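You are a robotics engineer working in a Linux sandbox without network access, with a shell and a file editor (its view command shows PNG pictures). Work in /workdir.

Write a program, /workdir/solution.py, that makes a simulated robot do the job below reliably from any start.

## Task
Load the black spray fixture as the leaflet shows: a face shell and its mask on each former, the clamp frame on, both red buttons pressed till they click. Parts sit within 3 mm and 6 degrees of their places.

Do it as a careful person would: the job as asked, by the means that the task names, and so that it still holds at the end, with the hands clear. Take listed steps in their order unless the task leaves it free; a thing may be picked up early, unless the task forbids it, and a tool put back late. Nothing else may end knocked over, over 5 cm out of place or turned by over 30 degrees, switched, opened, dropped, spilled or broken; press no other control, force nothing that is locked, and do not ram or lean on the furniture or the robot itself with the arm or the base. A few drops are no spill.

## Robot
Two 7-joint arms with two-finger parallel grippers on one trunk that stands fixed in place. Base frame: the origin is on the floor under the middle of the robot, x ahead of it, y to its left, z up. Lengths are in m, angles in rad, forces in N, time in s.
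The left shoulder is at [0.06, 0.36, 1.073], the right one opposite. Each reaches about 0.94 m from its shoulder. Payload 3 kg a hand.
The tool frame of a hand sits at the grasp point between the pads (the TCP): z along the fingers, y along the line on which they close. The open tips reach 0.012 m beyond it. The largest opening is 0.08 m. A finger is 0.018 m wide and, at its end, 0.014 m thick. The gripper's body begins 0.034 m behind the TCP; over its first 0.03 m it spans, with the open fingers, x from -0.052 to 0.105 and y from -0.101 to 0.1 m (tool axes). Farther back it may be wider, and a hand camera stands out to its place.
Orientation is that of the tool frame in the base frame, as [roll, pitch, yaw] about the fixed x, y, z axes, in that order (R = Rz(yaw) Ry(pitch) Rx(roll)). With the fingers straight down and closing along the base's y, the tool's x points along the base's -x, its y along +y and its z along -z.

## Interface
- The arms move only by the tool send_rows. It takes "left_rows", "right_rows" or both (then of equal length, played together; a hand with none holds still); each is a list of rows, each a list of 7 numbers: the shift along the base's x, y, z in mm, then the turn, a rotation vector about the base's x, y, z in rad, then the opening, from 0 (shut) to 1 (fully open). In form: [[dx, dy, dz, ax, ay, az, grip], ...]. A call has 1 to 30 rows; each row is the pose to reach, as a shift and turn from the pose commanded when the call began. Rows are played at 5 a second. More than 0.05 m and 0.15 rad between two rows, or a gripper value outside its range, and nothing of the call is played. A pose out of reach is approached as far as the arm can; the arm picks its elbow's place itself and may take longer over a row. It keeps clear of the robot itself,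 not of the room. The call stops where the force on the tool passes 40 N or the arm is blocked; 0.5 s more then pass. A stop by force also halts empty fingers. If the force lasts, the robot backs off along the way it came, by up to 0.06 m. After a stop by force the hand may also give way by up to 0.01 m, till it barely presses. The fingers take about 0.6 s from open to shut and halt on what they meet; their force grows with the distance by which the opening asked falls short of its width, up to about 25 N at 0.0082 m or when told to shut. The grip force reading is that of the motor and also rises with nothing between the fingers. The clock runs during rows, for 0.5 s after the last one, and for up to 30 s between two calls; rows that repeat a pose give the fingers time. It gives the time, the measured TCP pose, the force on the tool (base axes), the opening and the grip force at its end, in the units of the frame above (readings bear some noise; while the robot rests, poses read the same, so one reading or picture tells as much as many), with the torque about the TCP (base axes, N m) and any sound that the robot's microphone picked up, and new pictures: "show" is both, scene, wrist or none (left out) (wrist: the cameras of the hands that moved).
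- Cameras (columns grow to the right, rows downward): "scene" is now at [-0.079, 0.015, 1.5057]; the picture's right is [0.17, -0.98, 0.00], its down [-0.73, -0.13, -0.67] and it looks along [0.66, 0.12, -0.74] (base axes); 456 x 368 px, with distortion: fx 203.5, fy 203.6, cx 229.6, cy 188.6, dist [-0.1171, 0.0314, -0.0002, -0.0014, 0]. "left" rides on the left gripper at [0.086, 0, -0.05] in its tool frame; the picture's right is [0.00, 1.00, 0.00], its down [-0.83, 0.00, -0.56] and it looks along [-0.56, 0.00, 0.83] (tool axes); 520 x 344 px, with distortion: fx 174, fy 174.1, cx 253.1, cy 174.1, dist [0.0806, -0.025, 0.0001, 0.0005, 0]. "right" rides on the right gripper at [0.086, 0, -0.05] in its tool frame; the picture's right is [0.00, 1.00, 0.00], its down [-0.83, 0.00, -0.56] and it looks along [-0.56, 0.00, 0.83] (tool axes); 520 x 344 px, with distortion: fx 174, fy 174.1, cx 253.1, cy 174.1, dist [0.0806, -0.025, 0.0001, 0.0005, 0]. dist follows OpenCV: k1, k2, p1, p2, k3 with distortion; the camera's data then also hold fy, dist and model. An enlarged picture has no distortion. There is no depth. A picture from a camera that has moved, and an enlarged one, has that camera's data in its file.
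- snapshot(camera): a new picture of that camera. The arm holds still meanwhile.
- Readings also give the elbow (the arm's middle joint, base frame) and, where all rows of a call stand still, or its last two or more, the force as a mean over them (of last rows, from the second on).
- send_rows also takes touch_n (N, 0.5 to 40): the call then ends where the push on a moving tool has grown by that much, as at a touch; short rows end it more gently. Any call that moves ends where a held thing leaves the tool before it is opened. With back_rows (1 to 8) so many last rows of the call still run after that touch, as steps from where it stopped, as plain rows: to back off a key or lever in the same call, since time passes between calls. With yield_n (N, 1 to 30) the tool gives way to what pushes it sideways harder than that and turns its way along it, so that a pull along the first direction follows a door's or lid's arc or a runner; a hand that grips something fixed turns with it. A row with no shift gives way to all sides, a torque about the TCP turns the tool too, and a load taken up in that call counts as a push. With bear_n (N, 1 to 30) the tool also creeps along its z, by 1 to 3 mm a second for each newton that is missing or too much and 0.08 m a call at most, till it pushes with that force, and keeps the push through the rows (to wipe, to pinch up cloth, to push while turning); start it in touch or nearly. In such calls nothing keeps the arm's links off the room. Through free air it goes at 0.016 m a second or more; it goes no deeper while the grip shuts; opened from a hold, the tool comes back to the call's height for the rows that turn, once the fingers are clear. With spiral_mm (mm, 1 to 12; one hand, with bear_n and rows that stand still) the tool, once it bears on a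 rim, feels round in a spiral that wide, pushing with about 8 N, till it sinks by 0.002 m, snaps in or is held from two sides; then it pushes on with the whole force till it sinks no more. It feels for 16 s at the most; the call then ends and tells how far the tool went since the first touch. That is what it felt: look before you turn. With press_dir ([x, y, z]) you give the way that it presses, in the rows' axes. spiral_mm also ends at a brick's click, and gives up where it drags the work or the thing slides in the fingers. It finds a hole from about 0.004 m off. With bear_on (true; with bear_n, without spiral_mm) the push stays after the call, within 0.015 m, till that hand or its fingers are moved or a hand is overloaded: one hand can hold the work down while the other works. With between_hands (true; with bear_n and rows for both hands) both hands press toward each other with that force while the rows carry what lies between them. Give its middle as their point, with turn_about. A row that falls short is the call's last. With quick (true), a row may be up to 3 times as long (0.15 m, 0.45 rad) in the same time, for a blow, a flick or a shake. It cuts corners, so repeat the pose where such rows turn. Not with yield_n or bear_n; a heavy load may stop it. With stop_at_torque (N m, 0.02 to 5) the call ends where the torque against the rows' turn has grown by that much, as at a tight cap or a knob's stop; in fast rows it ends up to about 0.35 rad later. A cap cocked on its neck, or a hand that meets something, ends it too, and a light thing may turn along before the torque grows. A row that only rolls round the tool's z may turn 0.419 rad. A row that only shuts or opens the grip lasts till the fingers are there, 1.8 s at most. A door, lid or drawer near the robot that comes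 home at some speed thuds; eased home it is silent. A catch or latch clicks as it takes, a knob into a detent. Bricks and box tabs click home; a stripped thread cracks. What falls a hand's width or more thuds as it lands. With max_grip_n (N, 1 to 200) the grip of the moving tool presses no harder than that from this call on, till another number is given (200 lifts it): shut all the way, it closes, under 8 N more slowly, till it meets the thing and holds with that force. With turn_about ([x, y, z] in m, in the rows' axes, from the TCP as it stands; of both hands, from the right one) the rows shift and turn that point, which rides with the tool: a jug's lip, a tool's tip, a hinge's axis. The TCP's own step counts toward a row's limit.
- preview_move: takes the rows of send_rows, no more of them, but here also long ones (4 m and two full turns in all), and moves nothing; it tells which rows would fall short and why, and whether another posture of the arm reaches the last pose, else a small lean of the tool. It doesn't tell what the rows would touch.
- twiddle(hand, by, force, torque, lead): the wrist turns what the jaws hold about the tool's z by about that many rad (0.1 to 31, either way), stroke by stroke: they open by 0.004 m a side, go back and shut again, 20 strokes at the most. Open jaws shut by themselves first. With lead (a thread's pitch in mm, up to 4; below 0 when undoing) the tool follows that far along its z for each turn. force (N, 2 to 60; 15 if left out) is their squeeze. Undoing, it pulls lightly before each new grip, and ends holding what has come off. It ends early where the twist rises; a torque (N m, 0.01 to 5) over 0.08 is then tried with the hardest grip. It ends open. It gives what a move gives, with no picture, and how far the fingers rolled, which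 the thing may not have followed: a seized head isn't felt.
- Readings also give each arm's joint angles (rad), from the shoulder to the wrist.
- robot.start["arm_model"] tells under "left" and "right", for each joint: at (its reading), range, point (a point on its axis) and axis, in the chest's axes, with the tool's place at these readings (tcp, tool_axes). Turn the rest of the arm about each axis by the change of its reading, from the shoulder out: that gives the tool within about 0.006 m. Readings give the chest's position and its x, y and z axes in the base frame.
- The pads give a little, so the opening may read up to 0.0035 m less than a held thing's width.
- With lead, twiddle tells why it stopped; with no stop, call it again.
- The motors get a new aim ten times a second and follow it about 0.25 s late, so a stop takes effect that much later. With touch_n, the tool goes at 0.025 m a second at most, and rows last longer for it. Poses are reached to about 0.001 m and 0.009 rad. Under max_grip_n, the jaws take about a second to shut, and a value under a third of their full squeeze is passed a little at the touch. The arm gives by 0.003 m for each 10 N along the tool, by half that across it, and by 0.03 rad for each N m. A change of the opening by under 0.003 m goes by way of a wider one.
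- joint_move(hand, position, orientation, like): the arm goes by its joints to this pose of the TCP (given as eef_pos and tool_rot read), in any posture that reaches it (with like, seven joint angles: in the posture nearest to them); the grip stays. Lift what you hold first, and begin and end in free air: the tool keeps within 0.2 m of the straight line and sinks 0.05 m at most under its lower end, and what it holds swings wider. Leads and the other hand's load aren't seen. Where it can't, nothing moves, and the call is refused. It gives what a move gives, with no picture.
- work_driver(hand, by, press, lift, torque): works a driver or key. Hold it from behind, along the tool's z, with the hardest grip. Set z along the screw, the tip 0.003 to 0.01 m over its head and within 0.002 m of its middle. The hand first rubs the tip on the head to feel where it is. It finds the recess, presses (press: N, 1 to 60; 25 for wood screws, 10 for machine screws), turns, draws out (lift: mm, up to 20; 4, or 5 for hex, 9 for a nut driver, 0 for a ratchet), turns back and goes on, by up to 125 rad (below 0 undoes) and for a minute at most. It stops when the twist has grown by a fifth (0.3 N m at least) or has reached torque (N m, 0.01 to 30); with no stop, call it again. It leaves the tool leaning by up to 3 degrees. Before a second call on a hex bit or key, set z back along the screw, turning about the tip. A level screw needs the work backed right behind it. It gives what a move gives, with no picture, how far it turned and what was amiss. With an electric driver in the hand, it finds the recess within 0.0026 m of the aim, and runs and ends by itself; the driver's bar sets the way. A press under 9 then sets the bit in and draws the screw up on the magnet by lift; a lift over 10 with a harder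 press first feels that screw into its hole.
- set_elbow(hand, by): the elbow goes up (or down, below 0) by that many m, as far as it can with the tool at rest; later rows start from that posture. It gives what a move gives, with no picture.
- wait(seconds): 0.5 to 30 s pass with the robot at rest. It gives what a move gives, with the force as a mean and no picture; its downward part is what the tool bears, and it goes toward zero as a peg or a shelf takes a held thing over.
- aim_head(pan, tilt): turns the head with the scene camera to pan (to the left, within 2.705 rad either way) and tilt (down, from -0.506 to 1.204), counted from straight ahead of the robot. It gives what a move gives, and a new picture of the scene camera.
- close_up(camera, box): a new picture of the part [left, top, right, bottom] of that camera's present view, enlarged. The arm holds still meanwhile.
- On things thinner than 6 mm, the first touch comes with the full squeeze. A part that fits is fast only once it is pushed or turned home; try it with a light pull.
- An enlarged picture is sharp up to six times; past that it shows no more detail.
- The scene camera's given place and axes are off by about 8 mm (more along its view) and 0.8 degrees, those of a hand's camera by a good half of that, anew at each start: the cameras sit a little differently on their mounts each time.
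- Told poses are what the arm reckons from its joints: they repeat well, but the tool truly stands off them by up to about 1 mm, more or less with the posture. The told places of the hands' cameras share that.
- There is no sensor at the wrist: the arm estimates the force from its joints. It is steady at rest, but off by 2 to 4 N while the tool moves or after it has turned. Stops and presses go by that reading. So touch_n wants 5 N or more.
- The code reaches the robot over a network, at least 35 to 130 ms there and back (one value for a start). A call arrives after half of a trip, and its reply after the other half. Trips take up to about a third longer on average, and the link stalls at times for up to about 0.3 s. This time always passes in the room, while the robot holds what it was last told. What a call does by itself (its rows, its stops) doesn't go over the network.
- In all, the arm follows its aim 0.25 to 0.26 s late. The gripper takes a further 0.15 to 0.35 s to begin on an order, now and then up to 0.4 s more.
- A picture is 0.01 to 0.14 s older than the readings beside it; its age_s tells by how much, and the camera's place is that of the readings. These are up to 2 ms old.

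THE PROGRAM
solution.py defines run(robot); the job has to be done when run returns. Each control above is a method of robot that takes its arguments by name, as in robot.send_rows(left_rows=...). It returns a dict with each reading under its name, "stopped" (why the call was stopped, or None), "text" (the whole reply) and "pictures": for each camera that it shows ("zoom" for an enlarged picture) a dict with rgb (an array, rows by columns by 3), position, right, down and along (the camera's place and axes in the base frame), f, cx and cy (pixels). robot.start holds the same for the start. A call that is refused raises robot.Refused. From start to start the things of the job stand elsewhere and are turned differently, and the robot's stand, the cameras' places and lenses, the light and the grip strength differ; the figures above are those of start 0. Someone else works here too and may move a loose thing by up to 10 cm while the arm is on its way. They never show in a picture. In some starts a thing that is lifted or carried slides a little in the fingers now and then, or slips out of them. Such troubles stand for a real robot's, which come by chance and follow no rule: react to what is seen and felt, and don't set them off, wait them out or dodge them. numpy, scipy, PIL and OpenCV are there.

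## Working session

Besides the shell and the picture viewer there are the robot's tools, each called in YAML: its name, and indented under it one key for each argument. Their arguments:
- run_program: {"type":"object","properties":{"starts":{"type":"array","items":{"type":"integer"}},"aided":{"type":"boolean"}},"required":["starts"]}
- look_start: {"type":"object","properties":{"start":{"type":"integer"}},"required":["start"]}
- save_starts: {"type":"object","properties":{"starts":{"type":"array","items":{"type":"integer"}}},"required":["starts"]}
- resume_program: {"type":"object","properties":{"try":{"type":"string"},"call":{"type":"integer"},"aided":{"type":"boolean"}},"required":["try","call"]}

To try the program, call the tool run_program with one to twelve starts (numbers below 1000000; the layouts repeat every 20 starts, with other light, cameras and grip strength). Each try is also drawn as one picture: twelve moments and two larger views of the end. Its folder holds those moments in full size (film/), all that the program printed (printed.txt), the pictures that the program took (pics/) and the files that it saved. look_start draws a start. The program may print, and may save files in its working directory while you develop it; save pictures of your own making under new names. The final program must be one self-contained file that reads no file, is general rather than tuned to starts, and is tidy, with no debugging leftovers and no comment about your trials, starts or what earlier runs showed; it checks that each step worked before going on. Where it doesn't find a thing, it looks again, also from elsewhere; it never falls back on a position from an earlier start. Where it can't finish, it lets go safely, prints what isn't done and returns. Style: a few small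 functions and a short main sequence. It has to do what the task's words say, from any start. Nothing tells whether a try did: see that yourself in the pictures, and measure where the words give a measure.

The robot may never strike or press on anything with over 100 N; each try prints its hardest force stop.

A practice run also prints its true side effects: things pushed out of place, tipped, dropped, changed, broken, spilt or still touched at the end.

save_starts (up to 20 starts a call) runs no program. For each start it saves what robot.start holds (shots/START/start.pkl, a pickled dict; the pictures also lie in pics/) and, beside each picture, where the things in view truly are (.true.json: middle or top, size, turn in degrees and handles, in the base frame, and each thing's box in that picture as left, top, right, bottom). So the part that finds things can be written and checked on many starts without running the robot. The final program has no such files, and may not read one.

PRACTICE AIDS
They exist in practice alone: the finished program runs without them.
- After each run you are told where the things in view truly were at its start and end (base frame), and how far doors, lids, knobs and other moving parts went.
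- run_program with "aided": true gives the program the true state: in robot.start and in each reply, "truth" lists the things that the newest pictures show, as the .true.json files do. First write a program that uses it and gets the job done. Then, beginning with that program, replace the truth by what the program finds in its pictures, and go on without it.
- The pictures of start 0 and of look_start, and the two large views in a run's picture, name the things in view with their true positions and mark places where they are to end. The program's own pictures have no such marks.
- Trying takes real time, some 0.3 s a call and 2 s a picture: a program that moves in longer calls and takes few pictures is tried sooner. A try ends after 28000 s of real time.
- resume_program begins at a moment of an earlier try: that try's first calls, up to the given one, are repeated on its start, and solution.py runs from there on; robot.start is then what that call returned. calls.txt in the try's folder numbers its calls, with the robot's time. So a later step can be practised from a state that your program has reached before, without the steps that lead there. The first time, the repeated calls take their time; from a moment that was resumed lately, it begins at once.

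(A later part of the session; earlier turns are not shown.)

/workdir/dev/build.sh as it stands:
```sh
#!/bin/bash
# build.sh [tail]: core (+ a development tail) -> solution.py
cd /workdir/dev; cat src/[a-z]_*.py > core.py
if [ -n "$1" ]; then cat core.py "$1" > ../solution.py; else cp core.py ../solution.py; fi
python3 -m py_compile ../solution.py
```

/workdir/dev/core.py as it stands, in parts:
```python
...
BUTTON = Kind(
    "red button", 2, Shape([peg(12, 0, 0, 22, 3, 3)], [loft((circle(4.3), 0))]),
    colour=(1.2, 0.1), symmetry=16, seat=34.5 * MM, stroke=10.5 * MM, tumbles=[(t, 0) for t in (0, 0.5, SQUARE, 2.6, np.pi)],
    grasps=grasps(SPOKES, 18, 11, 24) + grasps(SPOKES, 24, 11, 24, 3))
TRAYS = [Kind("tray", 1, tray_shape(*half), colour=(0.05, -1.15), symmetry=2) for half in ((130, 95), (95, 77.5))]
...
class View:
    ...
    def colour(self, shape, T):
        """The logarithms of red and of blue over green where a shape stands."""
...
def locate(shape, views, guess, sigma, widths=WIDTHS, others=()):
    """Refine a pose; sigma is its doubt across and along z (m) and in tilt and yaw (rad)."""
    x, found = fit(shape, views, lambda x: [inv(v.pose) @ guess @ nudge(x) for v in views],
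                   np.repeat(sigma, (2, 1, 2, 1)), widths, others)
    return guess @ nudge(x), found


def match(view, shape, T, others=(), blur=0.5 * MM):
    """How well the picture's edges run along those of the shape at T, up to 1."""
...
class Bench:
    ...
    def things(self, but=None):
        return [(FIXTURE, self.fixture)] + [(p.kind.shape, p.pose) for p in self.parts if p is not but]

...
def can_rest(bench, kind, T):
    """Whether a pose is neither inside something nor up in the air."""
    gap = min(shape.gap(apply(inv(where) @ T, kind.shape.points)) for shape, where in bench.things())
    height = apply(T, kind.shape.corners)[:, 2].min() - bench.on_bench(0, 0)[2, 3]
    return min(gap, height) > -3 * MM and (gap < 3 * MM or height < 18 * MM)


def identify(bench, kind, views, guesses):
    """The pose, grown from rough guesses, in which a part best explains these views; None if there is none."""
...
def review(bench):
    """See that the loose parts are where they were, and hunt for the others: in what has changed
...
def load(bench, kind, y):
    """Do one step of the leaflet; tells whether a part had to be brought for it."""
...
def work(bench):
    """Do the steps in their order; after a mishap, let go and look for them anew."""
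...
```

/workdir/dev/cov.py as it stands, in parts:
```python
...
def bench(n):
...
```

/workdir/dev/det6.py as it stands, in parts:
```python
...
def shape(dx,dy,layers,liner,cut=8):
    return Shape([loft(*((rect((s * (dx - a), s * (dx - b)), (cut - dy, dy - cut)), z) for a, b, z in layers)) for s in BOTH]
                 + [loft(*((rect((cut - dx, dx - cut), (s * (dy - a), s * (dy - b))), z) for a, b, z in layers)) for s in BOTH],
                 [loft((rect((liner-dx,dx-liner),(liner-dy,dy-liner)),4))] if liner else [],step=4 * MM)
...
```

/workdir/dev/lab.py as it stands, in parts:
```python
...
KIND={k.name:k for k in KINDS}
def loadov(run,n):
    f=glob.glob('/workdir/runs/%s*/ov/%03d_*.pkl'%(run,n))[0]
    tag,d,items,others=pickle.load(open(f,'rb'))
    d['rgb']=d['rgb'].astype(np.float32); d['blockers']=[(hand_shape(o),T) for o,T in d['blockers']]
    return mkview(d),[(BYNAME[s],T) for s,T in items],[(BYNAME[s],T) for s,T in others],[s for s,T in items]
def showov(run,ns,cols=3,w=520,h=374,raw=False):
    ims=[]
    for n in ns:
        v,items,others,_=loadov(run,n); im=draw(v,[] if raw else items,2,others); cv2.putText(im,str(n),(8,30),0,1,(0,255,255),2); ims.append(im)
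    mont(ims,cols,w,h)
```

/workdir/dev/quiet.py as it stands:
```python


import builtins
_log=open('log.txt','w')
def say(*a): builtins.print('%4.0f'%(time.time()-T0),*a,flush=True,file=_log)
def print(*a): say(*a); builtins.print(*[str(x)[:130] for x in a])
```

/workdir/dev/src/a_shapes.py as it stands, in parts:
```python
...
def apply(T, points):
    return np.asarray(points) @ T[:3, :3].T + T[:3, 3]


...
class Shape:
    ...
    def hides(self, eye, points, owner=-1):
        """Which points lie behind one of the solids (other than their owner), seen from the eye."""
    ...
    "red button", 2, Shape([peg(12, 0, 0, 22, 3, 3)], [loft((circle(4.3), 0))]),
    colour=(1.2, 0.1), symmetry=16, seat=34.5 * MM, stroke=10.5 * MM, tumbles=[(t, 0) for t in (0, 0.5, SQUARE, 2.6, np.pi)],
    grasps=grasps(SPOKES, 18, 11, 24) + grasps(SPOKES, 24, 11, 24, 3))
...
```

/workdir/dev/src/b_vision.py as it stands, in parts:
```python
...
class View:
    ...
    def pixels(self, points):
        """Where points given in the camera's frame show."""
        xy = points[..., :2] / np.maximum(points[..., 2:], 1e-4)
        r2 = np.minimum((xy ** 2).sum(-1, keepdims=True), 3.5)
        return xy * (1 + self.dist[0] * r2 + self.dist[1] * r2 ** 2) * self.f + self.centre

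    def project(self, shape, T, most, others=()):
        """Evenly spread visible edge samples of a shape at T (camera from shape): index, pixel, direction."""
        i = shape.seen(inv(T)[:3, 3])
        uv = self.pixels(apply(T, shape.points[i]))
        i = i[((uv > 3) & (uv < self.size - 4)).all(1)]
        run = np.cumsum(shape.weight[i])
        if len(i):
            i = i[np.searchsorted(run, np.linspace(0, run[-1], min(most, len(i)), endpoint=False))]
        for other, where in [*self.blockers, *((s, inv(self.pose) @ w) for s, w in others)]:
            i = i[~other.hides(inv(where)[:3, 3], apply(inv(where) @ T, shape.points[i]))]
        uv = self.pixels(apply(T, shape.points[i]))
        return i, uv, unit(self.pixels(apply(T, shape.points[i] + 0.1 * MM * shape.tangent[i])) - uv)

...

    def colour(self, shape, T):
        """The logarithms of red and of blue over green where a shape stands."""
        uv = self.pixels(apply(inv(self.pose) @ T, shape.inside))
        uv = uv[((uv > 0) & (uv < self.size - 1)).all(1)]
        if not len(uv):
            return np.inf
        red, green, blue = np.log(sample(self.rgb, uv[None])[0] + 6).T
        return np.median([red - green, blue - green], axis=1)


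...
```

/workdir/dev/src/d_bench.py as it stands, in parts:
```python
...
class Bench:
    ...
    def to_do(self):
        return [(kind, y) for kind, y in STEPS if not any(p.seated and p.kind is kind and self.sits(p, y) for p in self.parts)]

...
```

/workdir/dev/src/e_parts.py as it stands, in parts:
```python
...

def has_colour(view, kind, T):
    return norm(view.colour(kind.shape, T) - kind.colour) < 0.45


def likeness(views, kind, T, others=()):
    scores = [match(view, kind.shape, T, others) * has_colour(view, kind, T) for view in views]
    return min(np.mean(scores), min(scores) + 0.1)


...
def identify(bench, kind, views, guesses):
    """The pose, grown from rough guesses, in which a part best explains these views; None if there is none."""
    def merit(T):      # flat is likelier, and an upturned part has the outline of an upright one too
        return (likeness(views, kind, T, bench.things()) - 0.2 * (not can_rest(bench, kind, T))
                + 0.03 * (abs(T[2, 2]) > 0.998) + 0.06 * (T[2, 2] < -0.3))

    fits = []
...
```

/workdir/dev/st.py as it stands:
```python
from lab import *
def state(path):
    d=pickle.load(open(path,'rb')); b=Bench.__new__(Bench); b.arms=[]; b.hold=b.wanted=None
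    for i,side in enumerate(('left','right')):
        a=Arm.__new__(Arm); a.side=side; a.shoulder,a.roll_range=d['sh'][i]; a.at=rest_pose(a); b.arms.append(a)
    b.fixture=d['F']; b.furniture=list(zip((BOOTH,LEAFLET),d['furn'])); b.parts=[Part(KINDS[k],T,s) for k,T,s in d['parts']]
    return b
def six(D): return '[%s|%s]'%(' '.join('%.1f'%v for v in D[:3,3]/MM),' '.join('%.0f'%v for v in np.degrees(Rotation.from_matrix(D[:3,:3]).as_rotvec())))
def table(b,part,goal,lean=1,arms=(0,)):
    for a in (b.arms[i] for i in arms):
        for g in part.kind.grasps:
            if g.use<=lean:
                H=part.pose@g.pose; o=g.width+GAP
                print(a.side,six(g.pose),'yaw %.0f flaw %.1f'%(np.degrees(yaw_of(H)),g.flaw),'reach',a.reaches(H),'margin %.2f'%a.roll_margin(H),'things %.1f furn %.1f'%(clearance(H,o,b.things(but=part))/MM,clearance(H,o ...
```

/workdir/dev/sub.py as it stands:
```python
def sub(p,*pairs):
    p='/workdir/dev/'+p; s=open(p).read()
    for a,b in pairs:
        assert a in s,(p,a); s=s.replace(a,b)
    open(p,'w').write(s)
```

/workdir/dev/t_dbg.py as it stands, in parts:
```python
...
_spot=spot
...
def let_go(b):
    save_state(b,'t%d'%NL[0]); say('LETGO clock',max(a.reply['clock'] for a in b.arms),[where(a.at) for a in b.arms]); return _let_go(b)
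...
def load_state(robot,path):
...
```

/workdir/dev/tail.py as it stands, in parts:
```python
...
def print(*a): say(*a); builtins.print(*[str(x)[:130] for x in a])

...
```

View /workdir/dev/a.png

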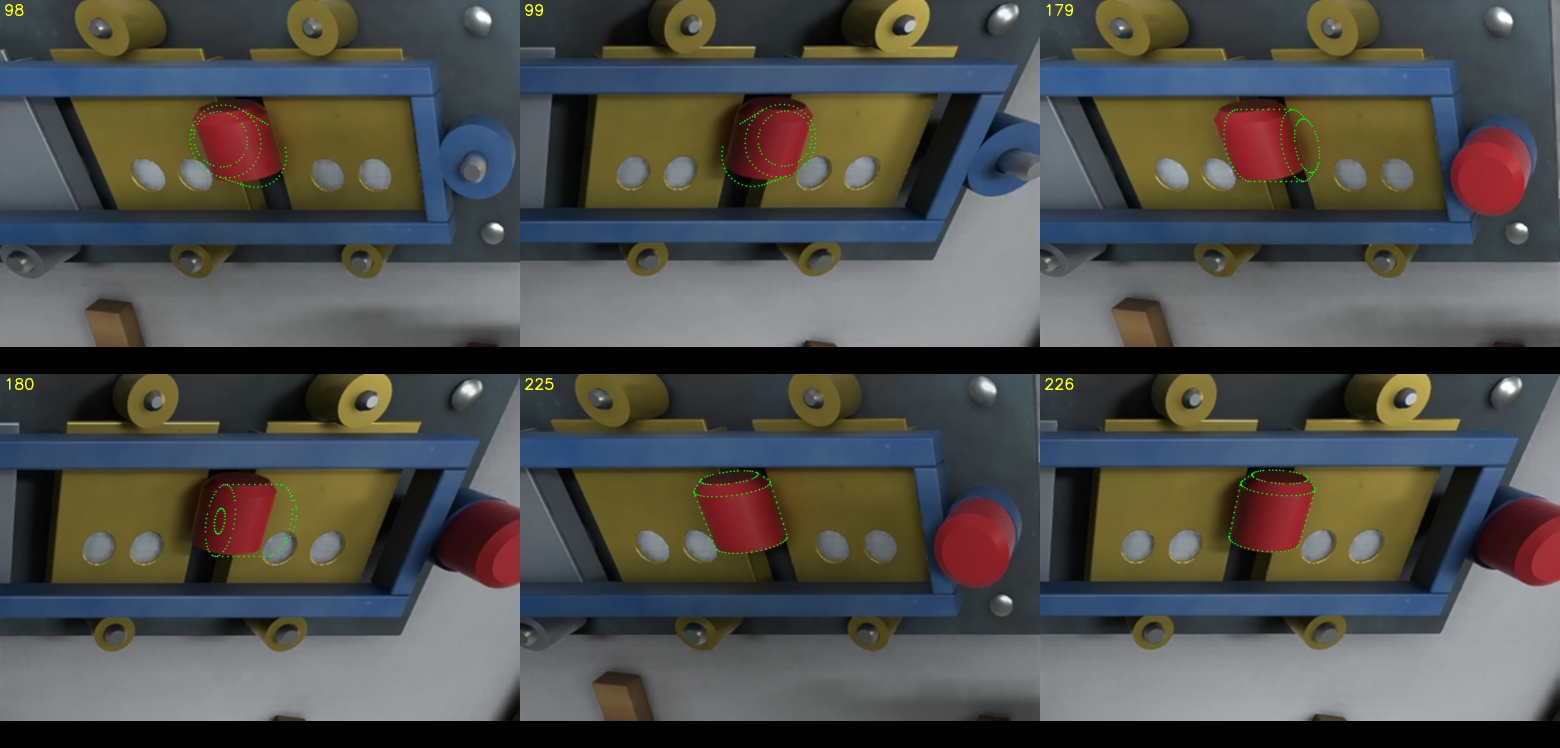

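```bash
cd /workdir/dev; cat > tmp.py <<'E'
from st import *
import core
b=state('/workdir/runs/029_start54/state_t11.pkl'); b.parts=[p for p in b.parts if p.seated or p.kind in TRAYS]
T=loadov('029_start54',225)[1][0][1]
for ns in ((98,99),(106,107),(157,158),(179,180),(201,202),(225,226)):
    views=[loadov('029_start54',n)[0] for n in ns]; G=pickle.load(open('/workdir/runs/029_start54/ov/guess%03d.pk'%ns[0],'rb'))
    L=core.likeness; S=[]
    def lk(v,k,P,o=()): s=L(v,k,P,o); S.append((s,P)); return s
    core.likeness=lk; r=identify(b,BUTTON,views,G); core.likeness=L
    s,P=max(S,key=lambda x:x[0]); t=locate(BUTTON.shape,views,T,(.003,.003,.1,.1))[0]
    print(ns,len(G),len(S),r is not None,'best %.2f'%s,P[:3,2],'true %.2f'%L(views,BUTTON,t,b.things()),t[:3,2],can_rest(b,BUTTON,t),[views[0].colour(BUTTON.shape,t)])
v,it,o,_=loadov('029_start54',228); print(match(v,BUTTON.shape,it[0][1],o),v.colour(BUTTON.shape,it[0][1]))
showov('029_start54',(227,228),2,780,540)
E
python3 tmp.py
```

```text
(98, 99) 6 52 False best 0.63 [-1.    -0.003  0.03 ] true 0.63 [-1.    -0.004  0.029] True [array([1.281, 0.136], dtype=float32)]
(106, 107) 3 46 False best 0.63 [-0.999 -0.006  0.033] true 0.64 [-0.999 -0.008  0.032] True [array([1.309, 0.144], dtype=float32)]
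(157, 158) 2 4 False best 0.10 [-0.002  1.    -0.019] true 0.63 [-0.999 -0.011  0.034] True [array([1.303, 0.139], dtype=float32)]
(179, 180) 2 44 False best 0.62 [-0.999 -0.004  0.033] true 0.62 [-0.999 -0.002  0.037] True [array([1.273, 0.133], dtype=float32)]
(201, 202) 2 44 False best 0.65 [-0.999 -0.009  0.032] true 0.66 [-0.999 -0.009  0.033] True [array([1.285, 0.136], dtype=float32)]
(225, 226) 2 44 True best 0.66 [-0.999 -0.015  0.034] true 0.66 [-0.999 -0.016  0.032] True [array([1.303, 0.141], dtype=float32)]
0.717783465148168 [0.608 0.221]
```

View /workdir/dev/a.png

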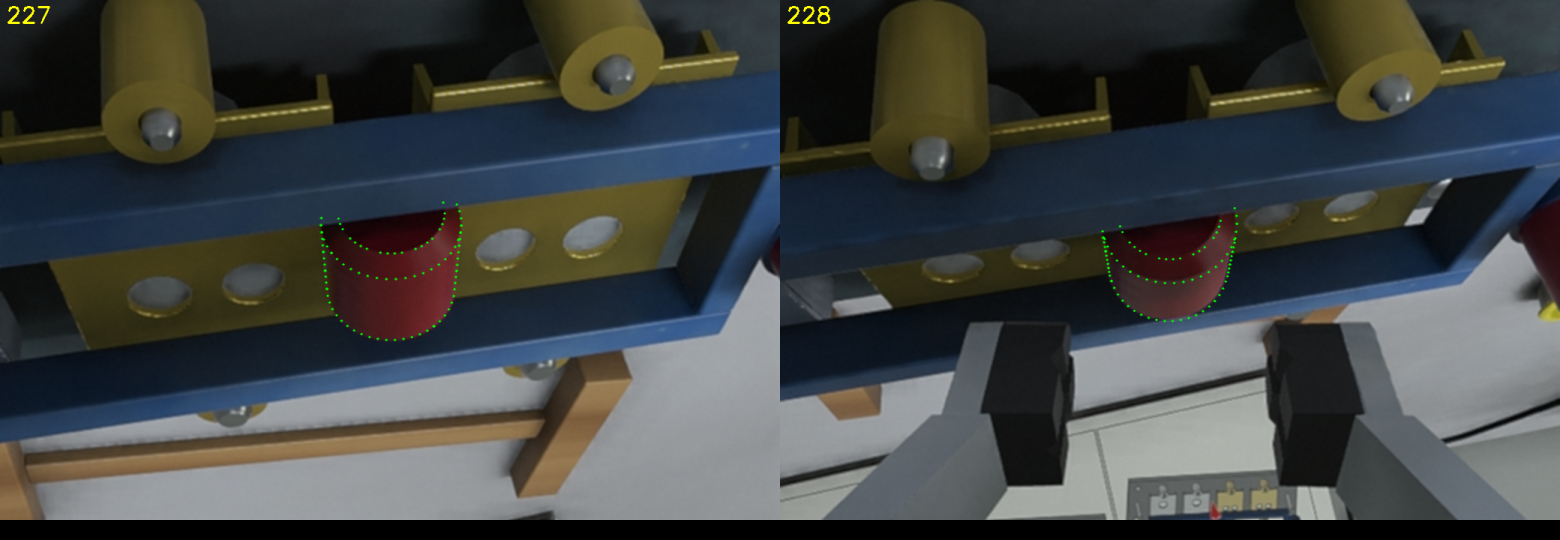

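```bash
cd /workdir/dev; python3 - <<'E'
from sub import sub
sub('src/b_vision.py',
('''        for other, where in [*self.blockers, *((s, inv(self.pose) @ w) for s, w in others)]:
            i = i[~other.hides(inv(where)[:3, 3], apply(inv(where) @ T, shape.points[i]))]
        uv =''','''        i = i[self.in_sight(apply(T, shape.points[i]), others)]
        uv ='''),
('''    def project(self, shape, T, most, others=()):''','''    def in_sight(self, points, others):
        """Which points, given in the camera's frame, neither the blockers nor these other things hide."""
        things = [*self.blockers, *((shape, inv(self.pose) @ T) for shape, T in others)]
        return sum((shape.hides(inv(T)[:3, 3], apply(inv(T), points)) for shape, T in things), np.zeros(len(points))) == 0

    def project(self, shape, T, most, others=()):'''),
('''    def colour(self, shape, T):
        """The logarithms of red and of blue over green where a shape stands."""
        uv = self.pixels(apply(inv(self.pose) @ T, shape.inside))
''','''    def colour(self, shape, T, others):
        """The logarithms of red and of blue over green where a shape shows."""
        points = apply(inv(self.pose) @ T, shape.inside)
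        uv = self.pixels(points[self.in_sight(points, others)])
'''))
sub('src/e_parts.py',
('''def has_colour(view, kind, T):
    return norm(view.colour(kind.shape, T) - kind.colour) < 0.45''','''def has_colour(view, kind, T, others=()):
    return norm(view.colour(kind.shape, T, others) - kind.colour) < 0.45'''),
('has_colour(view, kind, T) for view in views]','has_colour(view, kind, T, others) for view in views]'),
('''    def merit(T):      # flat is likelier, and an upturned part has the outline of an upright one too
        return (likeness(views, kind, T, bench.things()) - 0.2 * (not can_rest(bench, kind, T))
                + 0.03 * (abs(T[2, 2]) > 0.998) + 0.06 * (T[2, 2] < -0.3))
''','''    def merit(T):      # a vivid colour tells more, flat is likelier, and an upturned part has an upright one's outline too
        return (likeness(views, kind, T, bench.things()) * (1 + 0.15 * norm(kind.colour)) - 0.2 * (not can_rest(bench, kind, T))
                + 0.03 * (abs(T[2, 2]) > 0.998) + 0.06 * (T[2, 2] < -0.3))
'''))
E
./build.sh; cat > tmp.py <<'E'
from st import *
v,it,o,_=loadov('029_start54',228); print(match(v,BUTTON.shape,it[0][1],o),v.colour(BUTTON.shape,it[0][1],o))
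# colours of all spots, with and without the hidden points
import collections; C=collections.defaultdict(list); t=time.time()
for f in sorted(glob.glob('/workdir/runs/029*/ov/*_spot.pkl')):
    run=f.split('/')[3]; n=int(f.split('/')[-1][:3]); v,it,o,nm=loadov(run,n)
    if nm[0] in KIND and nm[0]!='tray' and match(v,*it[0],o)>0.55:
        k=KIND[nm[0]]; C[nm[0]].append((norm(v.colour(*it[0],o)-k.colour),run[-2:],n,v.colour(*it[0],o)))
for k,c in C.items(): print(k,len(c),[(round(float(x[0]),2),*x[1:]) for x in sorted(c,key=lambda x:-x[0])[:5]])
E
python3 tmp.py; grep -n "61[0-9]\.[0-9]" ../runs/029_start54/calls.txt | head
```

```text
0.717783465148168 [0.888 0.092]
face shell 112 [(0.09, '44', 20, array([ 0.022, -0.09 ], dtype=float32)), (0.09, '37', 17, array([ 0.051, -0.071], dtype=float32)), (0.09, '44', 22, array([ 0.029, -0.082], dtype=float32)), (0.08, '44', 19, array([ 0.017, -0.077], dtype=float32)), (0.08, '44', 56, array([ 0.017, -0.076], dtype=float32))]
brass eye mask 59 [(0.23, '37', 40, array([ 0.243, -1.066], dtype=float32)), (0.16, '54', 64, array([ 0.103, -0.706], dtype=float32)), (0.15, '57', 105, array([ 0.204, -1.001], dtype=float32)), (0.15, '44', 64, array([ 0.196, -0.996], dtype=float32)), (0.13, '57', 100, array([ 0.193, -0.983], dtype=float32))]
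steel mouth mask 71 [(0.12, '44', 90, array([-0.002, -0.124], dtype=float32)), (0.12, '37', 50, array([ 0.058, -0.109], dtype=float32)), (0.11, '44', 89, array([-0.007, -0.113], dtype=float32)), (0.11, '37', 49, array([ 0.057, -0.096], dtype=float32)), (0.09, '37', 10, array([ 0.047, -0.082], dtype=float32))]
clamp frame 67 [(0.26, '44', 112, array([-0.179,  0.167], dtype=float32)), (0.21, '37', 89, array([-0.202,  0.219], dtype=float32)), (0.21, '55', 72, array([-0.201,  0.222], dtype=float32)), (0.2, '44', 96, array([-0.229,  0.198], dtype=float32)), (0.2, '37', 73, array([-0.217,  0.22 ], dtype=float32))]
red button 78 [(0.33, '54', 88, array([0.876, 0.021], dtype=float32)), (0.31, '54', 228, array([0.888, 0.092], dtype=float32)), (0.24, '54', 227, array([0.959, 0.098], dtype=float32)), (0.21, '37', 13, array([1.405, 0.047], dtype=float32)), (0.2, '37', 55, array([1.393, 0.038], dtype=float32))]
384:384 610.0 s send_rows
385:385 611.8 s send_rows
386:386 612.6 s send_rows
387:387 614.5 s send_rows
388:388 615.6 s send_rows
389:389 617.0 s send_rows
390:390 619.2 s send_rows
```

```bash
cd /workdir/dev; sed -i 's/colour=(1.2, 0.1)/colour=(1.15, 0.08)/' src/a_shapes.py; cat > t_res.py <<'E'

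def run(robot):
    b=load_state(robot,PATH)
    b.arms[0].clicks=sum(p.seated and p.kind is BUTTON for p in b.parts)
    try:
        let_go(b); review(b); work(b); let_go(b)
    except Trouble as e: print('Giving up',e)
    print('left',[k.name for k,_ in b.to_do()])
E
res() { (cat t_dbg.py quiet.py t_res.py; echo "PATH='/workdir/runs/$1'") > tail2.py; ./build.sh tail2.py; }; declare -f res > res.sh; echo 'cd /workdir/dev; res $1' >> res.sh; bash res.sh 029_start54/state_t11.pkl
```

```text
(no output)
```

resume_program:
  try: "029_start54"
  call: 387

```text
start 54: the program ran to its end; ended at 754 s after 97 calls; force stops 2, the hardest at 52 N; side effects: none; picture: runs/030_start54/film.png
truly, at the start (base frame, m): white face shell middle [0.36, -0.15, 0.762], turned -124.0 degrees; brass eye mask middle [0.494, 0.401, 0.765], turned -86.0 degrees; white face shell middle [0.376, -0.231, 0.762], turned -97.0 degrees; brass eye mask middle [0.61, 0.487, 0.765], turned -91.0 degrees; white face shell middle [0.448, -0.152, 0.762], turned -90.0 degrees; steel mouth mask middle [0.492, 0.485, 0.765], turned -92.0 degrees; white face shell middle [0.486, -0.228, 0.762], turned -172.0 degrees; steel mouth mask middle [0.613, 0.387, 0.765], turned 82.0 degrees; blue clamp frame middle [0.622, 0.147, 0.769], turned -98.0 degrees; red clamp button middle [0.649, -0.159, 0.761], turned 160.0 degrees; red clamp button middle [0.556, -0.172, 0.761], turned 89.0 degrees; tray of face shells middle [0.413, -0.191, 0.757], turned -82.0 degrees; wooden rest middle [0.622, 0.147, 0.756], turned -98.0 degrees; steel paint mask with 9 windows middle [0.3, 0.2, 0.76], turned -104.0 degrees; masking leaflet middle [0.847, 0.055, 0.883], turned -81.0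 degrees
truly, at the end (base frame, m): white face shell middle [0.489, 0.134, 0.77], turned -90.0 degrees; brass eye mask middle [0.49, 0.202, 0.777], turned -90.0 degrees; white face shell middle [0.489, 0.202, 0.77], turned -90.0 degrees; brass eye mask middle [0.49, 0.134, 0.777], turned -90.0 degrees; white face shell middle [0.489, 0.066, 0.77], turned -90.0 degrees; steel mouth mask middle [0.49, -0.002, 0.777], turned -90.0 degrees; white face shell middle [0.489, -0.002, 0.77], turned -90.0 degrees; steel mouth mask middle [0.49, 0.066, 0.777], turned -90.0 degrees; blue clamp frame middle [0.49, 0.1, 0.788], turned 90.0 degrees; red clamp button middle [0.49, -0.052, 0.806], turned 161.0 degrees; red clamp button middle [0.49, 0.252, 0.806], turned 137.0 degrees; red stop button of the right fume booth middle [0.408, 0.598, 0.985], slid to -0.0 (shut 0.0, open 0.004); green start button of the right fume booth middle [0.408, 0.604, 0.898], slid to -0.0 (shut 0.0, open 0.004); fan speed knob of the right fume booth middle [0.405, 0.598, 0.82], turned to 0.0 degrees (shut 0.0, open 120.0); steel paint mask with 15 windows middle [0.31, 0.45, 0.761], turned -84.0 degrees; tray of face masks middle [0.552, 0.444, 0.757], turned -89.0 degrees
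truly, parts that move: red stop button of the right fume booth slides from 0 (shut) to 4 (open) mm: -0 at the start, -0 to -0 on the way, -0 at the end; green start button of the right fume booth slides from 0 (shut) to 4 (open) mm: -0 at the start, -0 to -0 on the way, -0 at the end; fan speed knob of the right fume booth turns from 0 (shut) to 120 (open) degrees: 0 at the start, 0 to 0 on the way, 0 at the end
left []
```

```bash
cd /workdir/dev; cut -c1-230 ../runs/030_start54/log.txt; for s in 37 55; do grep -n "RELAY" -B4 -A10 ../runs/029_start$s/log.txt | cut -c1-190; done
```

```text
 676 LETGO clock 615.5 ['(0.4994 0.1979 0.8224 y-1 t2.8)', '(0.3302 -0.4796 1.1228 y0 t0.1)']
 684 [1] spot tray (0.5522 0.4442 0.7497 y1 t0.4) d[0.3 1.2 0.0|0.3 -0.2 0.2] m0.88
 686 [2] spot tray (0.4134 -0.1915 0.7496 y8 t0.2) d[-0.4 0.8 -0.0|0.1 -0.2 -0.0] m0.85
 687 [3] spot red button (0.6497 -0.1587 0.7496 y-3 t0.0) d[-1.4 -0.8 -0.0|0.0 0.0 -1.4] m0.86
 688 [4] spot red button NONE (0.5570 -0.1729 0.7496 y2 t0.0)
 693 HUNT red button head
 695   tiles [5, 6, 7, 8, 9, 10]
 712 [11, 12]   place  (0.4956 0.1679 0.7894 y-78 t88.5) 0.67 0.61 middle [484.61 167.78 789.67] 5 s
 712 LOAD 1 red button 152 clock 634.0
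 712 RELAY
 737 [13] spot red button (0.4956 0.1676 0.7894 y-78 t88.5) d[0.3 0.0 -0.0|0.1 0.1 0.0] m0.65
 744 [14] spot red button (0.4957 0.1671 0.7896 y-80 t88.5) d[0.5 0.1 -0.0|0.0 0.1 -1.9] m0.71
 746 grip red button left grasp [4.6 11.1 16.0|-39.5 59.2 59.2] at (0.4957 0.1671 0.7896 y-80 t88.5)
 756   width 22.8 clock 663.9
 771    move left STOP stopped in row 11 (left hand): touch miss [-3.3 -0.8 3.9|-0.2 -0.1 -0.1] F [ 1.1  1.5 -0.8] w22.8 
 781 [15] spot red button (0.2971 0.0412 0.7527 y-57 t0.0) d[-0.3 0.3 0.1|-0.0 0.0 0.3] m0.94
 787 [16] spot red button (0.2971 0.0411 0.7527 y-57 t0.1) d[0.0 -0.1 0.0|0.0 0.1 0.0] m0.92
 788 grip red button left grasp [0.0 0.0 18.0|0.0 0.0 67.5] at (0.2971 0.0411 0.7527 y-57 t0.1)
 795   width 23.2 clock 686.8
 809 [17]   meas shift [-1.0 0.2 0.4|0.0 0.2 0.0] part-goal [-0.6 -0.2 17.5|-0.1 -0.0 -0.4] m 0.68/0.58
 813   before lower [0.7 -0.1 13.2|-0.1 -0.0 0.1]
 821   lower True [0.3 -0.0 0.1|-0.1 -0.1 0.1] F [-1.8  1.5  5.3]
 826 [18] spot red button (0.4919 0.2516 0.7963 y-67 t0.1) d[0.6 1.0 0.1|-0.0 0.1 0.4] m0.91
 827    move left ok miss [0.2 0.3 0.3|-0.1 0.0 -0.0] F [-1.6 -0.6 -0.5] w0.0 
 828    move left ok miss [-0.1 0.0 0.1|-0.1 0.0 -0.0] F [-1.   1.2  0.4] w0.0 
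 829    move left ok miss [0.5 0.0 -0.4|-0.1 0.0 -0.0] F [ 1.4 -0.9  0.1] w0.0 
 831    move left STOP stopped in row 8 (left hand): the force on the tool passed its limit at 40 N (the readings are from after the stop); the commanded pose is now the measured one miss [0.2 0.9 13.2|-0.1 0.0 -0.0] F [-0.6 -1.5 
 832    move left ok miss [0.2 0.0 -0.5|-0.2 0.0 -0.0] F [-1.9  0.9 -1. ] w0.0 
 843 INSPECT [19] brass 0.74 brass 0.72 steel 0.68 steel 0.70 clamp 0.82 red b 0.79
 843 LOAD 2 red button -152 clock 714.2
 848 [20] spot red button (0.6495 -0.1590 0.7497 y-3 t0.1) d[-0.2 -0.3 0.1|-0.1 -0.1 0.8] m0.95
 854 [21] spot red button (0.6493 -0.1582 0.7496 y-1 t0.1) d[-0.3 0.8 -0.0|-0.1 -0.0 1.4] m0.90
 854 grip red button right grasp [0.0 0.0 18.0|0.0 0.0 0.0] at (0.6493 -0.1582 0.7496 y-1 t0.1)
 858   width 23.2 clock 728.0
 867 [22]   meas shift [-1.0 -0.1 0.2|-0.0 0.1 -0.0] part-goal [-1.2 -0.5 17.1|-0.0 0.3 -0.1] m 0.72/0.62
 868   before lower [0.6 0.4 13.2|-0.1 -0.1 -0.1]
 873   lower True [-0.5 0.1 -0.1|-0.1 -0.1 -0.0] F [-0.9 -1.3  2.7]
 876 [23] spot red button (0.4898 -0.0517 0.7962 y-0 t0.0) d[-0.7 0.6 0.0|-0.0 0.0 -0.2] m0.94
 877    move right ok miss [0.1 -0.1 -0.2|0.0 -0.0 0.1] F [ 0.3 -0.6 -1.2] w0.0 
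 878    move right ok miss [-0.2 0.7 -0.4|-0.0 -0.2 -0.0] F [0.2 0.1 0.2] w0.0 
 879    move right ok miss [-0.2 0.2 0.1|0.0 0.3 -0.0] F [0.  0.6 0. ] w0.0 
 882    move right STOP stopped in row 12 (right hand): touch miss [0.2 -0.2 12.3|0.0 0.3 -0.0] F [-0.7 -0.3  0.5] w0.0 ['heard: snap']
 883    move right ok miss [-0.1 -0.4 0.2|-0.0 -0.2 -0.0] F [-0.6 -1.7 -1.8] w0.0 
 892 INSPECT [24] brass 0.74 brass 0.73 steel 0.65 steel 0.69 clamp 0.84 red b 0.85 red b 0.78
 892 LETGO clock 753.6 ['(0.3295 0.4802 1.1229 y-0 t0.2)', '(0.3299 -0.4803 1.1224 y-0 t0.3)']
 892 left []
97- 557 HUNT steel mouth mask head
98- 636   tiles [56, 57, 58, 59, 60, 61]
99- 686 [62, 63]   place  (0.6947 0.2560 0.7507 y9 t0.2) 0.71 0.68 middle [694.71 256.05 761.74] 19 s
100- 686 LOAD 9 steel mouth mask -102 clock 422.4
101: 686 RELAY
102- 721 [64] spot steel mouth mask (0.6943 0.2545 0.7501 y9 t0.1) d[-0.7 -1.5 -0.2|-0.0 -0.1 0.1] m0.91
103- 726 [65] spot steel mouth mask (0.6941 0.2554 0.7502 y9 t0.0) d[-0.0 0.9 -0.1|0.0 -0.0 -0.0] m0.86
104- 726 grip steel mouth mask left grasp [0.0 0.0 17.0|0.0 0.0 180.0] at (0.6941 0.2554 0.7502 y9 t0.0)
105- 732   width 52.0 clock 468.1
106- 750    move left STOP stopped in row 10 (left hand): touch miss [-0.6 -0.1 5.9|-0.0 0.0 0.0] F [-1.   1.1 -0.7] w52.0 
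107- 759 [66] spot steel mouth mask (0.4011 -0.0006 0.7532 y0 t0.1) d[0.4 -0.6 0.0|0.1 -0.0 0.2] m0.93
108- 765 [67] spot steel mouth mask (0.4009 -0.0006 0.7533 y0 t0.0) d[-0.2 0.0 0.1|0.0 -0.0 0.0] m0.91
109- 765 grip steel mouth mask left grasp [0.0 -19.5 19.0|-0.0 -0.0 -90.0] at (0.4009 -0.0006 0.7533 y0 t0.0)
110- 772   width 67.3 clock 494.8
111- 781 [68]   meas shift [-0.6 0.2 0.4|0.0 0.2 -0.3] part-goal [0.4 0.2 32.9|0.6 0.0 -0.3] m 0.82/0.83
134- 872   lower True [-0.3 0.3 -0.3|0.5 -0.4 0.0] F [0.1 1.4 1.3]
135- 882 [92, 93] spot clamp frame (0.5897 0.0997 0.7809 y180 t0.1) d[-0.0 0.4 -0.4|0.0 -0.0 -0.1] m0.72
136- 896 INSPECT [94] brass 0.72 brass 0.72 steel 0.61 steel 0.60 clamp 0.78
137- 896 LOAD 12 red button 152 clock 595.0
138: 896 RELAY
139- 904 [95] spot red button (0.7573 -0.1813 0.7504 y-3 t0.0) d[-0.1 0.4 0.1|-0.0 -0.0 0.0] m0.96
140- 908 [96] spot red button (0.7572 -0.1812 0.7504 y-3 t0.0) d[-0.1 0.0 0.1|-0.0 0.0 0.0] m0.93
141- 908 grip red button right grasp [0.0 0.0 18.0|0.0 0.0 0.0] at (0.7572 -0.1812 0.7504 y-3 t0.0)
142- 912   width 23.3 clock 611.0
143- 930    move right STOP stopped in row 11 (right hand): touch miss [0.3 0.3 6.0|-0.0 -0.1 0.5] F [0.8 1.6 1.1] w23.3 
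144- 944 [97] spot red button (0.3999 0.0411 0.7534 y-0 t0.0) d[0.0 0.6 0.1|-0.0 -0.0 -0.9] m0.95
145- 949 [98] spot red button (0.3995 0.0409 0.7534 y-1 t0.0) d[-0.4 -0.2 0.1|0.0 -0.0 -0.9] m0.94
146- 949 grip red button left grasp [0.0 0.0 18.0|0.0 0.0 0.0] at (0.3995 0.0409 0.7534 y-1 t0.0)
147- 953   width 23.3 clock 645.0
148- 963 [99]   meas shift [0.4 0.1 0.7|-0.0 0.0 0.0] part-goal [0.2 0.5 17.5|-0.1 0.1 0.4] m 0.61/0.56
```

```bash
cd /workdir/dev; grep -h "STOP.*w0.0" ../runs/0{16,2,3}*/log.txt 2>/dev/null | grep -v "left the tool" | sed 's/(the readings.*measured one//' | cut -c6-170 | awk '{print}' | sort | cut -c1-150 | head -70; grep "passed its limit" ../runs/030_start54/log.txt
```

```text
   move left STOP stopped in row 10 (left hand): touch miss [-0.1 0.2 12.2|0.0 0.2 0.0] F [-0.3 -1.8  3. ] w0.0 ['heard: snap']
   move left STOP stopped in row 10 (left hand): touch miss [-0.5 -0.6 13.8|0.0 0.1 -0.1] F [ 0.5 -0.8  2.1] w0.0 
   move left STOP stopped in row 10 (left hand): touch miss [0.3 -0.1 12.3|0.1 0.3 0.0] F [-0.4  0.4 -0.1] w0.0 ['heard: snap']
   move left STOP stopped in row 10 (left hand): touch miss [0.4 -0.1 12.6|0.1 0.3 -0.0] F [0.3 1.2 1.2] w0.0 ['heard: snap']
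   move left STOP stopped in row 10 (left hand): touch miss [0.4 -0.6 13.7|0.1 -0.0 -0.0] F [0.  0.1 1.3] w0.0 
   move left STOP stopped in row 11 (left hand): touch miss [-0.2 0.2 13.5|0.2 -0.0 -0.0] F [ 1.8 -0.6 -0.6] w0.0 
   move left STOP stopped in row 11 (left hand): touch miss [-0.3 0.0 12.0|0.2 0.1 0.2] F [ 0.4 -1.   1.2] w0.0 ['heard: snap']
   move left STOP stopped in row 11 (left hand): touch miss [0.2 0.4 11.4|-0.1 0.1 0.1] F [-0.1  0.8  0.4] w0.0 ['heard: snap']
   move left STOP stopped in row 11 (left hand): touch miss [0.3 -0.3 11.3|0.0 -0.2 -0.1] F [0.5 0.7 0.5] w0.0 ['heard: snap']
   move left STOP stopped in row 11 (left hand): touch miss [0.5 0.2 14.0|0.2 -0.0 -0.0] F [-0.3 -0.2 -0.3] w0.0 ['heard: snap']
   move left STOP stopped in row 12 (left hand): touch miss [-0.0 0.2 11.9|0.1 -0.2 0.4] F [-0.3 -0.9  3.4] w0.0 ['heard: snap']
   move left STOP stopped in row 16 (left hand): touch miss [0.8 -0.0 13.1|0.3 -0.0 -0.1] F [-0.7  1.6  2. ] w0.0 
   move left STOP stopped in row 7 (left hand): touch miss [0.0 -0.0 12.0|-0.0 -0.2 0.0] F [-1.1  0.2  1.9] w0.0 ['heard: snap']
   move left STOP stopped in row 8 (left hand): the force on the tool passed its limit at 40 N  miss [0.2 0.9 13.2|-0.1 0.0 -0.0] F [-0.6 -1.5  0. ] w
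   move left STOP stopped in row 8 (left hand): touch miss [-0.2 -0.3 13.3|-0.0 -0.0 0.0] F [-0.4 -0.1  1.3] w0.0 ['heard: snap']
   move left STOP stopped in row 8 (left hand): touch miss [-0.5 0.1 12.6|-0.2 0.1 -0.0] F [ 0.7 -1.9 -0.6] w0.0 ['heard: snap']
   move left STOP stopped in row 8 (left hand): touch miss [0.2 -0.4 12.8|-0.1 0.0 -0.1] F [-0.1 -0.4 -0.3] w0.0 ['heard: snap']
   move left STOP stopped in row 9 (left hand): touch miss [0.1 0.5 13.8|0.0 -0.1 0.1] F [-1.4 -1.   2.3] w0.0 
   move right STOP stopped in row 10 (right hand): touch miss [-0.0 0.1 12.1|-0.0 -0.2 0.0] F [-0.6 -0.2  0.5] w0.0 ['heard: snap']
   move right STOP stopped in row 10 (right hand): touch miss [-0.1 -0.0 11.8|0.2 0.0 0.0] F [0.9 1.5 0.6] w0.0 ['heard: snap']
   move right STOP stopped in row 10 (right hand): touch miss [-0.1 0.1 12.4|-0.1 0.1 -0.1] F [ 0.  -0.6 -0.9] w0.0 ['heard: snap']
   move right STOP stopped in row 10 (right hand): touch miss [-0.1 0.5 12.5|-0.0 0.4 -0.0] F [ 1.  -0.2 -0.3] w0.0 ['heard: snap']
   move right STOP stopped in row 10 (right hand): touch miss [0.0 1.2 12.3|0.0 -0.0 -0.0] F [-0.4 -0.9 -0.2] w0.0 ['heard: snap']
   move right STOP stopped in row 10 (right hand): touch miss [0.3 -0.2 12.6|0.0 0.1 0.0] F [ 0.4 -2.5  2.3] w0.0 ['heard: snap']
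   move right STOP stopped in row 10 (right hand): touch miss [0.3 0.4 12.4|-0.0 0.4 0.1] F [2.  0.9 1.7] w0.0 ['heard: snap']
   move right STOP stopped in row 11 (right hand): touch miss [-0.5 -0.3 11.9|0.3 0.0 0.0] F [-1.   0.2  0.5] w0.0 ['heard: snap']
   move right STOP stopped in row 11 (right hand): touch miss [0.0 0.1 12.6|-0.1 -0.1 -0.0] F [ 0.2 -1.1  2.1] w0.0 ['heard: snap']
   move right STOP stopped in row 11 (right hand): touch miss [0.1 0.2 12.2|0.3 0.3 -0.1] F [0.3 0.  0.6] w0.0 ['heard: snap']
   move right STOP stopped in row 11 (right hand): touch miss [0.5 -0.1 14.0|-0.0 0.1 0.0] F [-0.1 -0.6  0.6] w0.0 
   move right STOP stopped in row 12 (right hand): touch miss [-0.1 -0.6 13.3|0.1 -0.1 -0.0] F [-1.3  0.5 -0.7] w0.0 ['heard: snap']
   move right STOP stopped in row 12 (right hand): touch miss [0.2 -0.2 12.3|0.0 0.3 -0.0] F [-0.7 -0.3  0.5] w0.0 ['heard: snap']
   move right STOP stopped in row 12 (right hand): touch miss [0.5 0.2 13.4|0.2 0.0 0.0] F [0.7 1.3 0. ] w0.0 ['heard: snap']
   move right STOP stopped in row 13 (right hand): touch miss [-0.1 0.3 12.0|0.2 0.0 0.0] F [-1.5  1.2 -0.4] w0.0 ['heard: snap']
   move right STOP stopped in row 13 (right hand): touch miss [-0.2 0.1 13.6|-0.1 -0.2 -0.1] F [ 0.9 -0.5 -0.5] w0.0 
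   move right STOP stopped in row 13 (right hand): touch miss [0.3 -0.3 12.2|-0.1 0.3 0.0] F [ 0.4  0.  -0.2] w0.0 ['heard: snap']
   move right STOP stopped in row 13 (right hand): touch miss [0.5 0.2 12.1|0.2 0.1 0.0] F [-0.8 -0.1  0.1] w0.0 ['heard: snap']
   move right STOP stopped in row 15 (right hand): touch miss [0.2 -0.1 12.4|0.1 0.0 0.1] F [ 0.1 -0.6 -1.2] w0.0 ['heard: snap']
   move right STOP stopped in row 17 (right hand): touch miss [-0.2 1.0 13.8|0.0 -0.0 -0.1] F [ 0.1 -0.4  0.6] w0.0 
   move right STOP stopped in row 9 (right hand): touch miss [-0.1 0.2 13.0|-0.1 0.3 -0.1] F [ 0.  -0.2 -1.8] w0.0 ['heard: snap']
   move right STOP stopped in row 9 (right hand): touch miss [-0.1 0.3 12.5|0.0 -0.1 0.1] F [ 1.6  0.  -0.1] w0.0 ['heard: snap']
   move right STOP stopped in row 9 (right hand): touch miss [-0.4 -0.1 12.6|-0.0 -0.0 0.4] F [-0.2 -0.7 -0.8] w0.0 ['heard: snap']
   move right STOP stopped in row 9 (right hand): touch miss [-0.4 -0.2 12.8|0.2 0.0 0.0] F [ 1.5  0.7 -0.7] w0.0 ['heard: snap']
   move right STOP stopped in row 9 (right hand): touch miss [-0.5 0.3 12.6|0.0 -0.0 -0.0] F [-0.5  0.1  1.1] w0.0 ['heard: snap']
   move right STOP stopped in row 9 (right hand): touch miss [0.2 0.4 12.8|0.1 0.1 0.0] F [-1.4  0.6  2.8] w0.0 
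   move right STOP stopped in row 9 (right hand): touch miss [0.3 0.2 12.0|-0.0 0.3 0.0] F [ 0.5  0.2 -0.5] w0.0 ['heard: snap']
 831    move left STOP stopped in row 8 (left hand): the force on the tool passed its limit at 40 N (the readings are from after the stop); the commanded pose is now the measured one miss [0.2 0.9 13.2|-0.1 0.0 -0.0] F [-0.6 -1.5  0. ] w0.0 ['heard: snap']
```

```bash
cd /workdir/dev; cp -r src bak/src_030; cat t_dbg.py quiet.py > tail.py; ./build.sh tail.py
```

```text
(no output)
```

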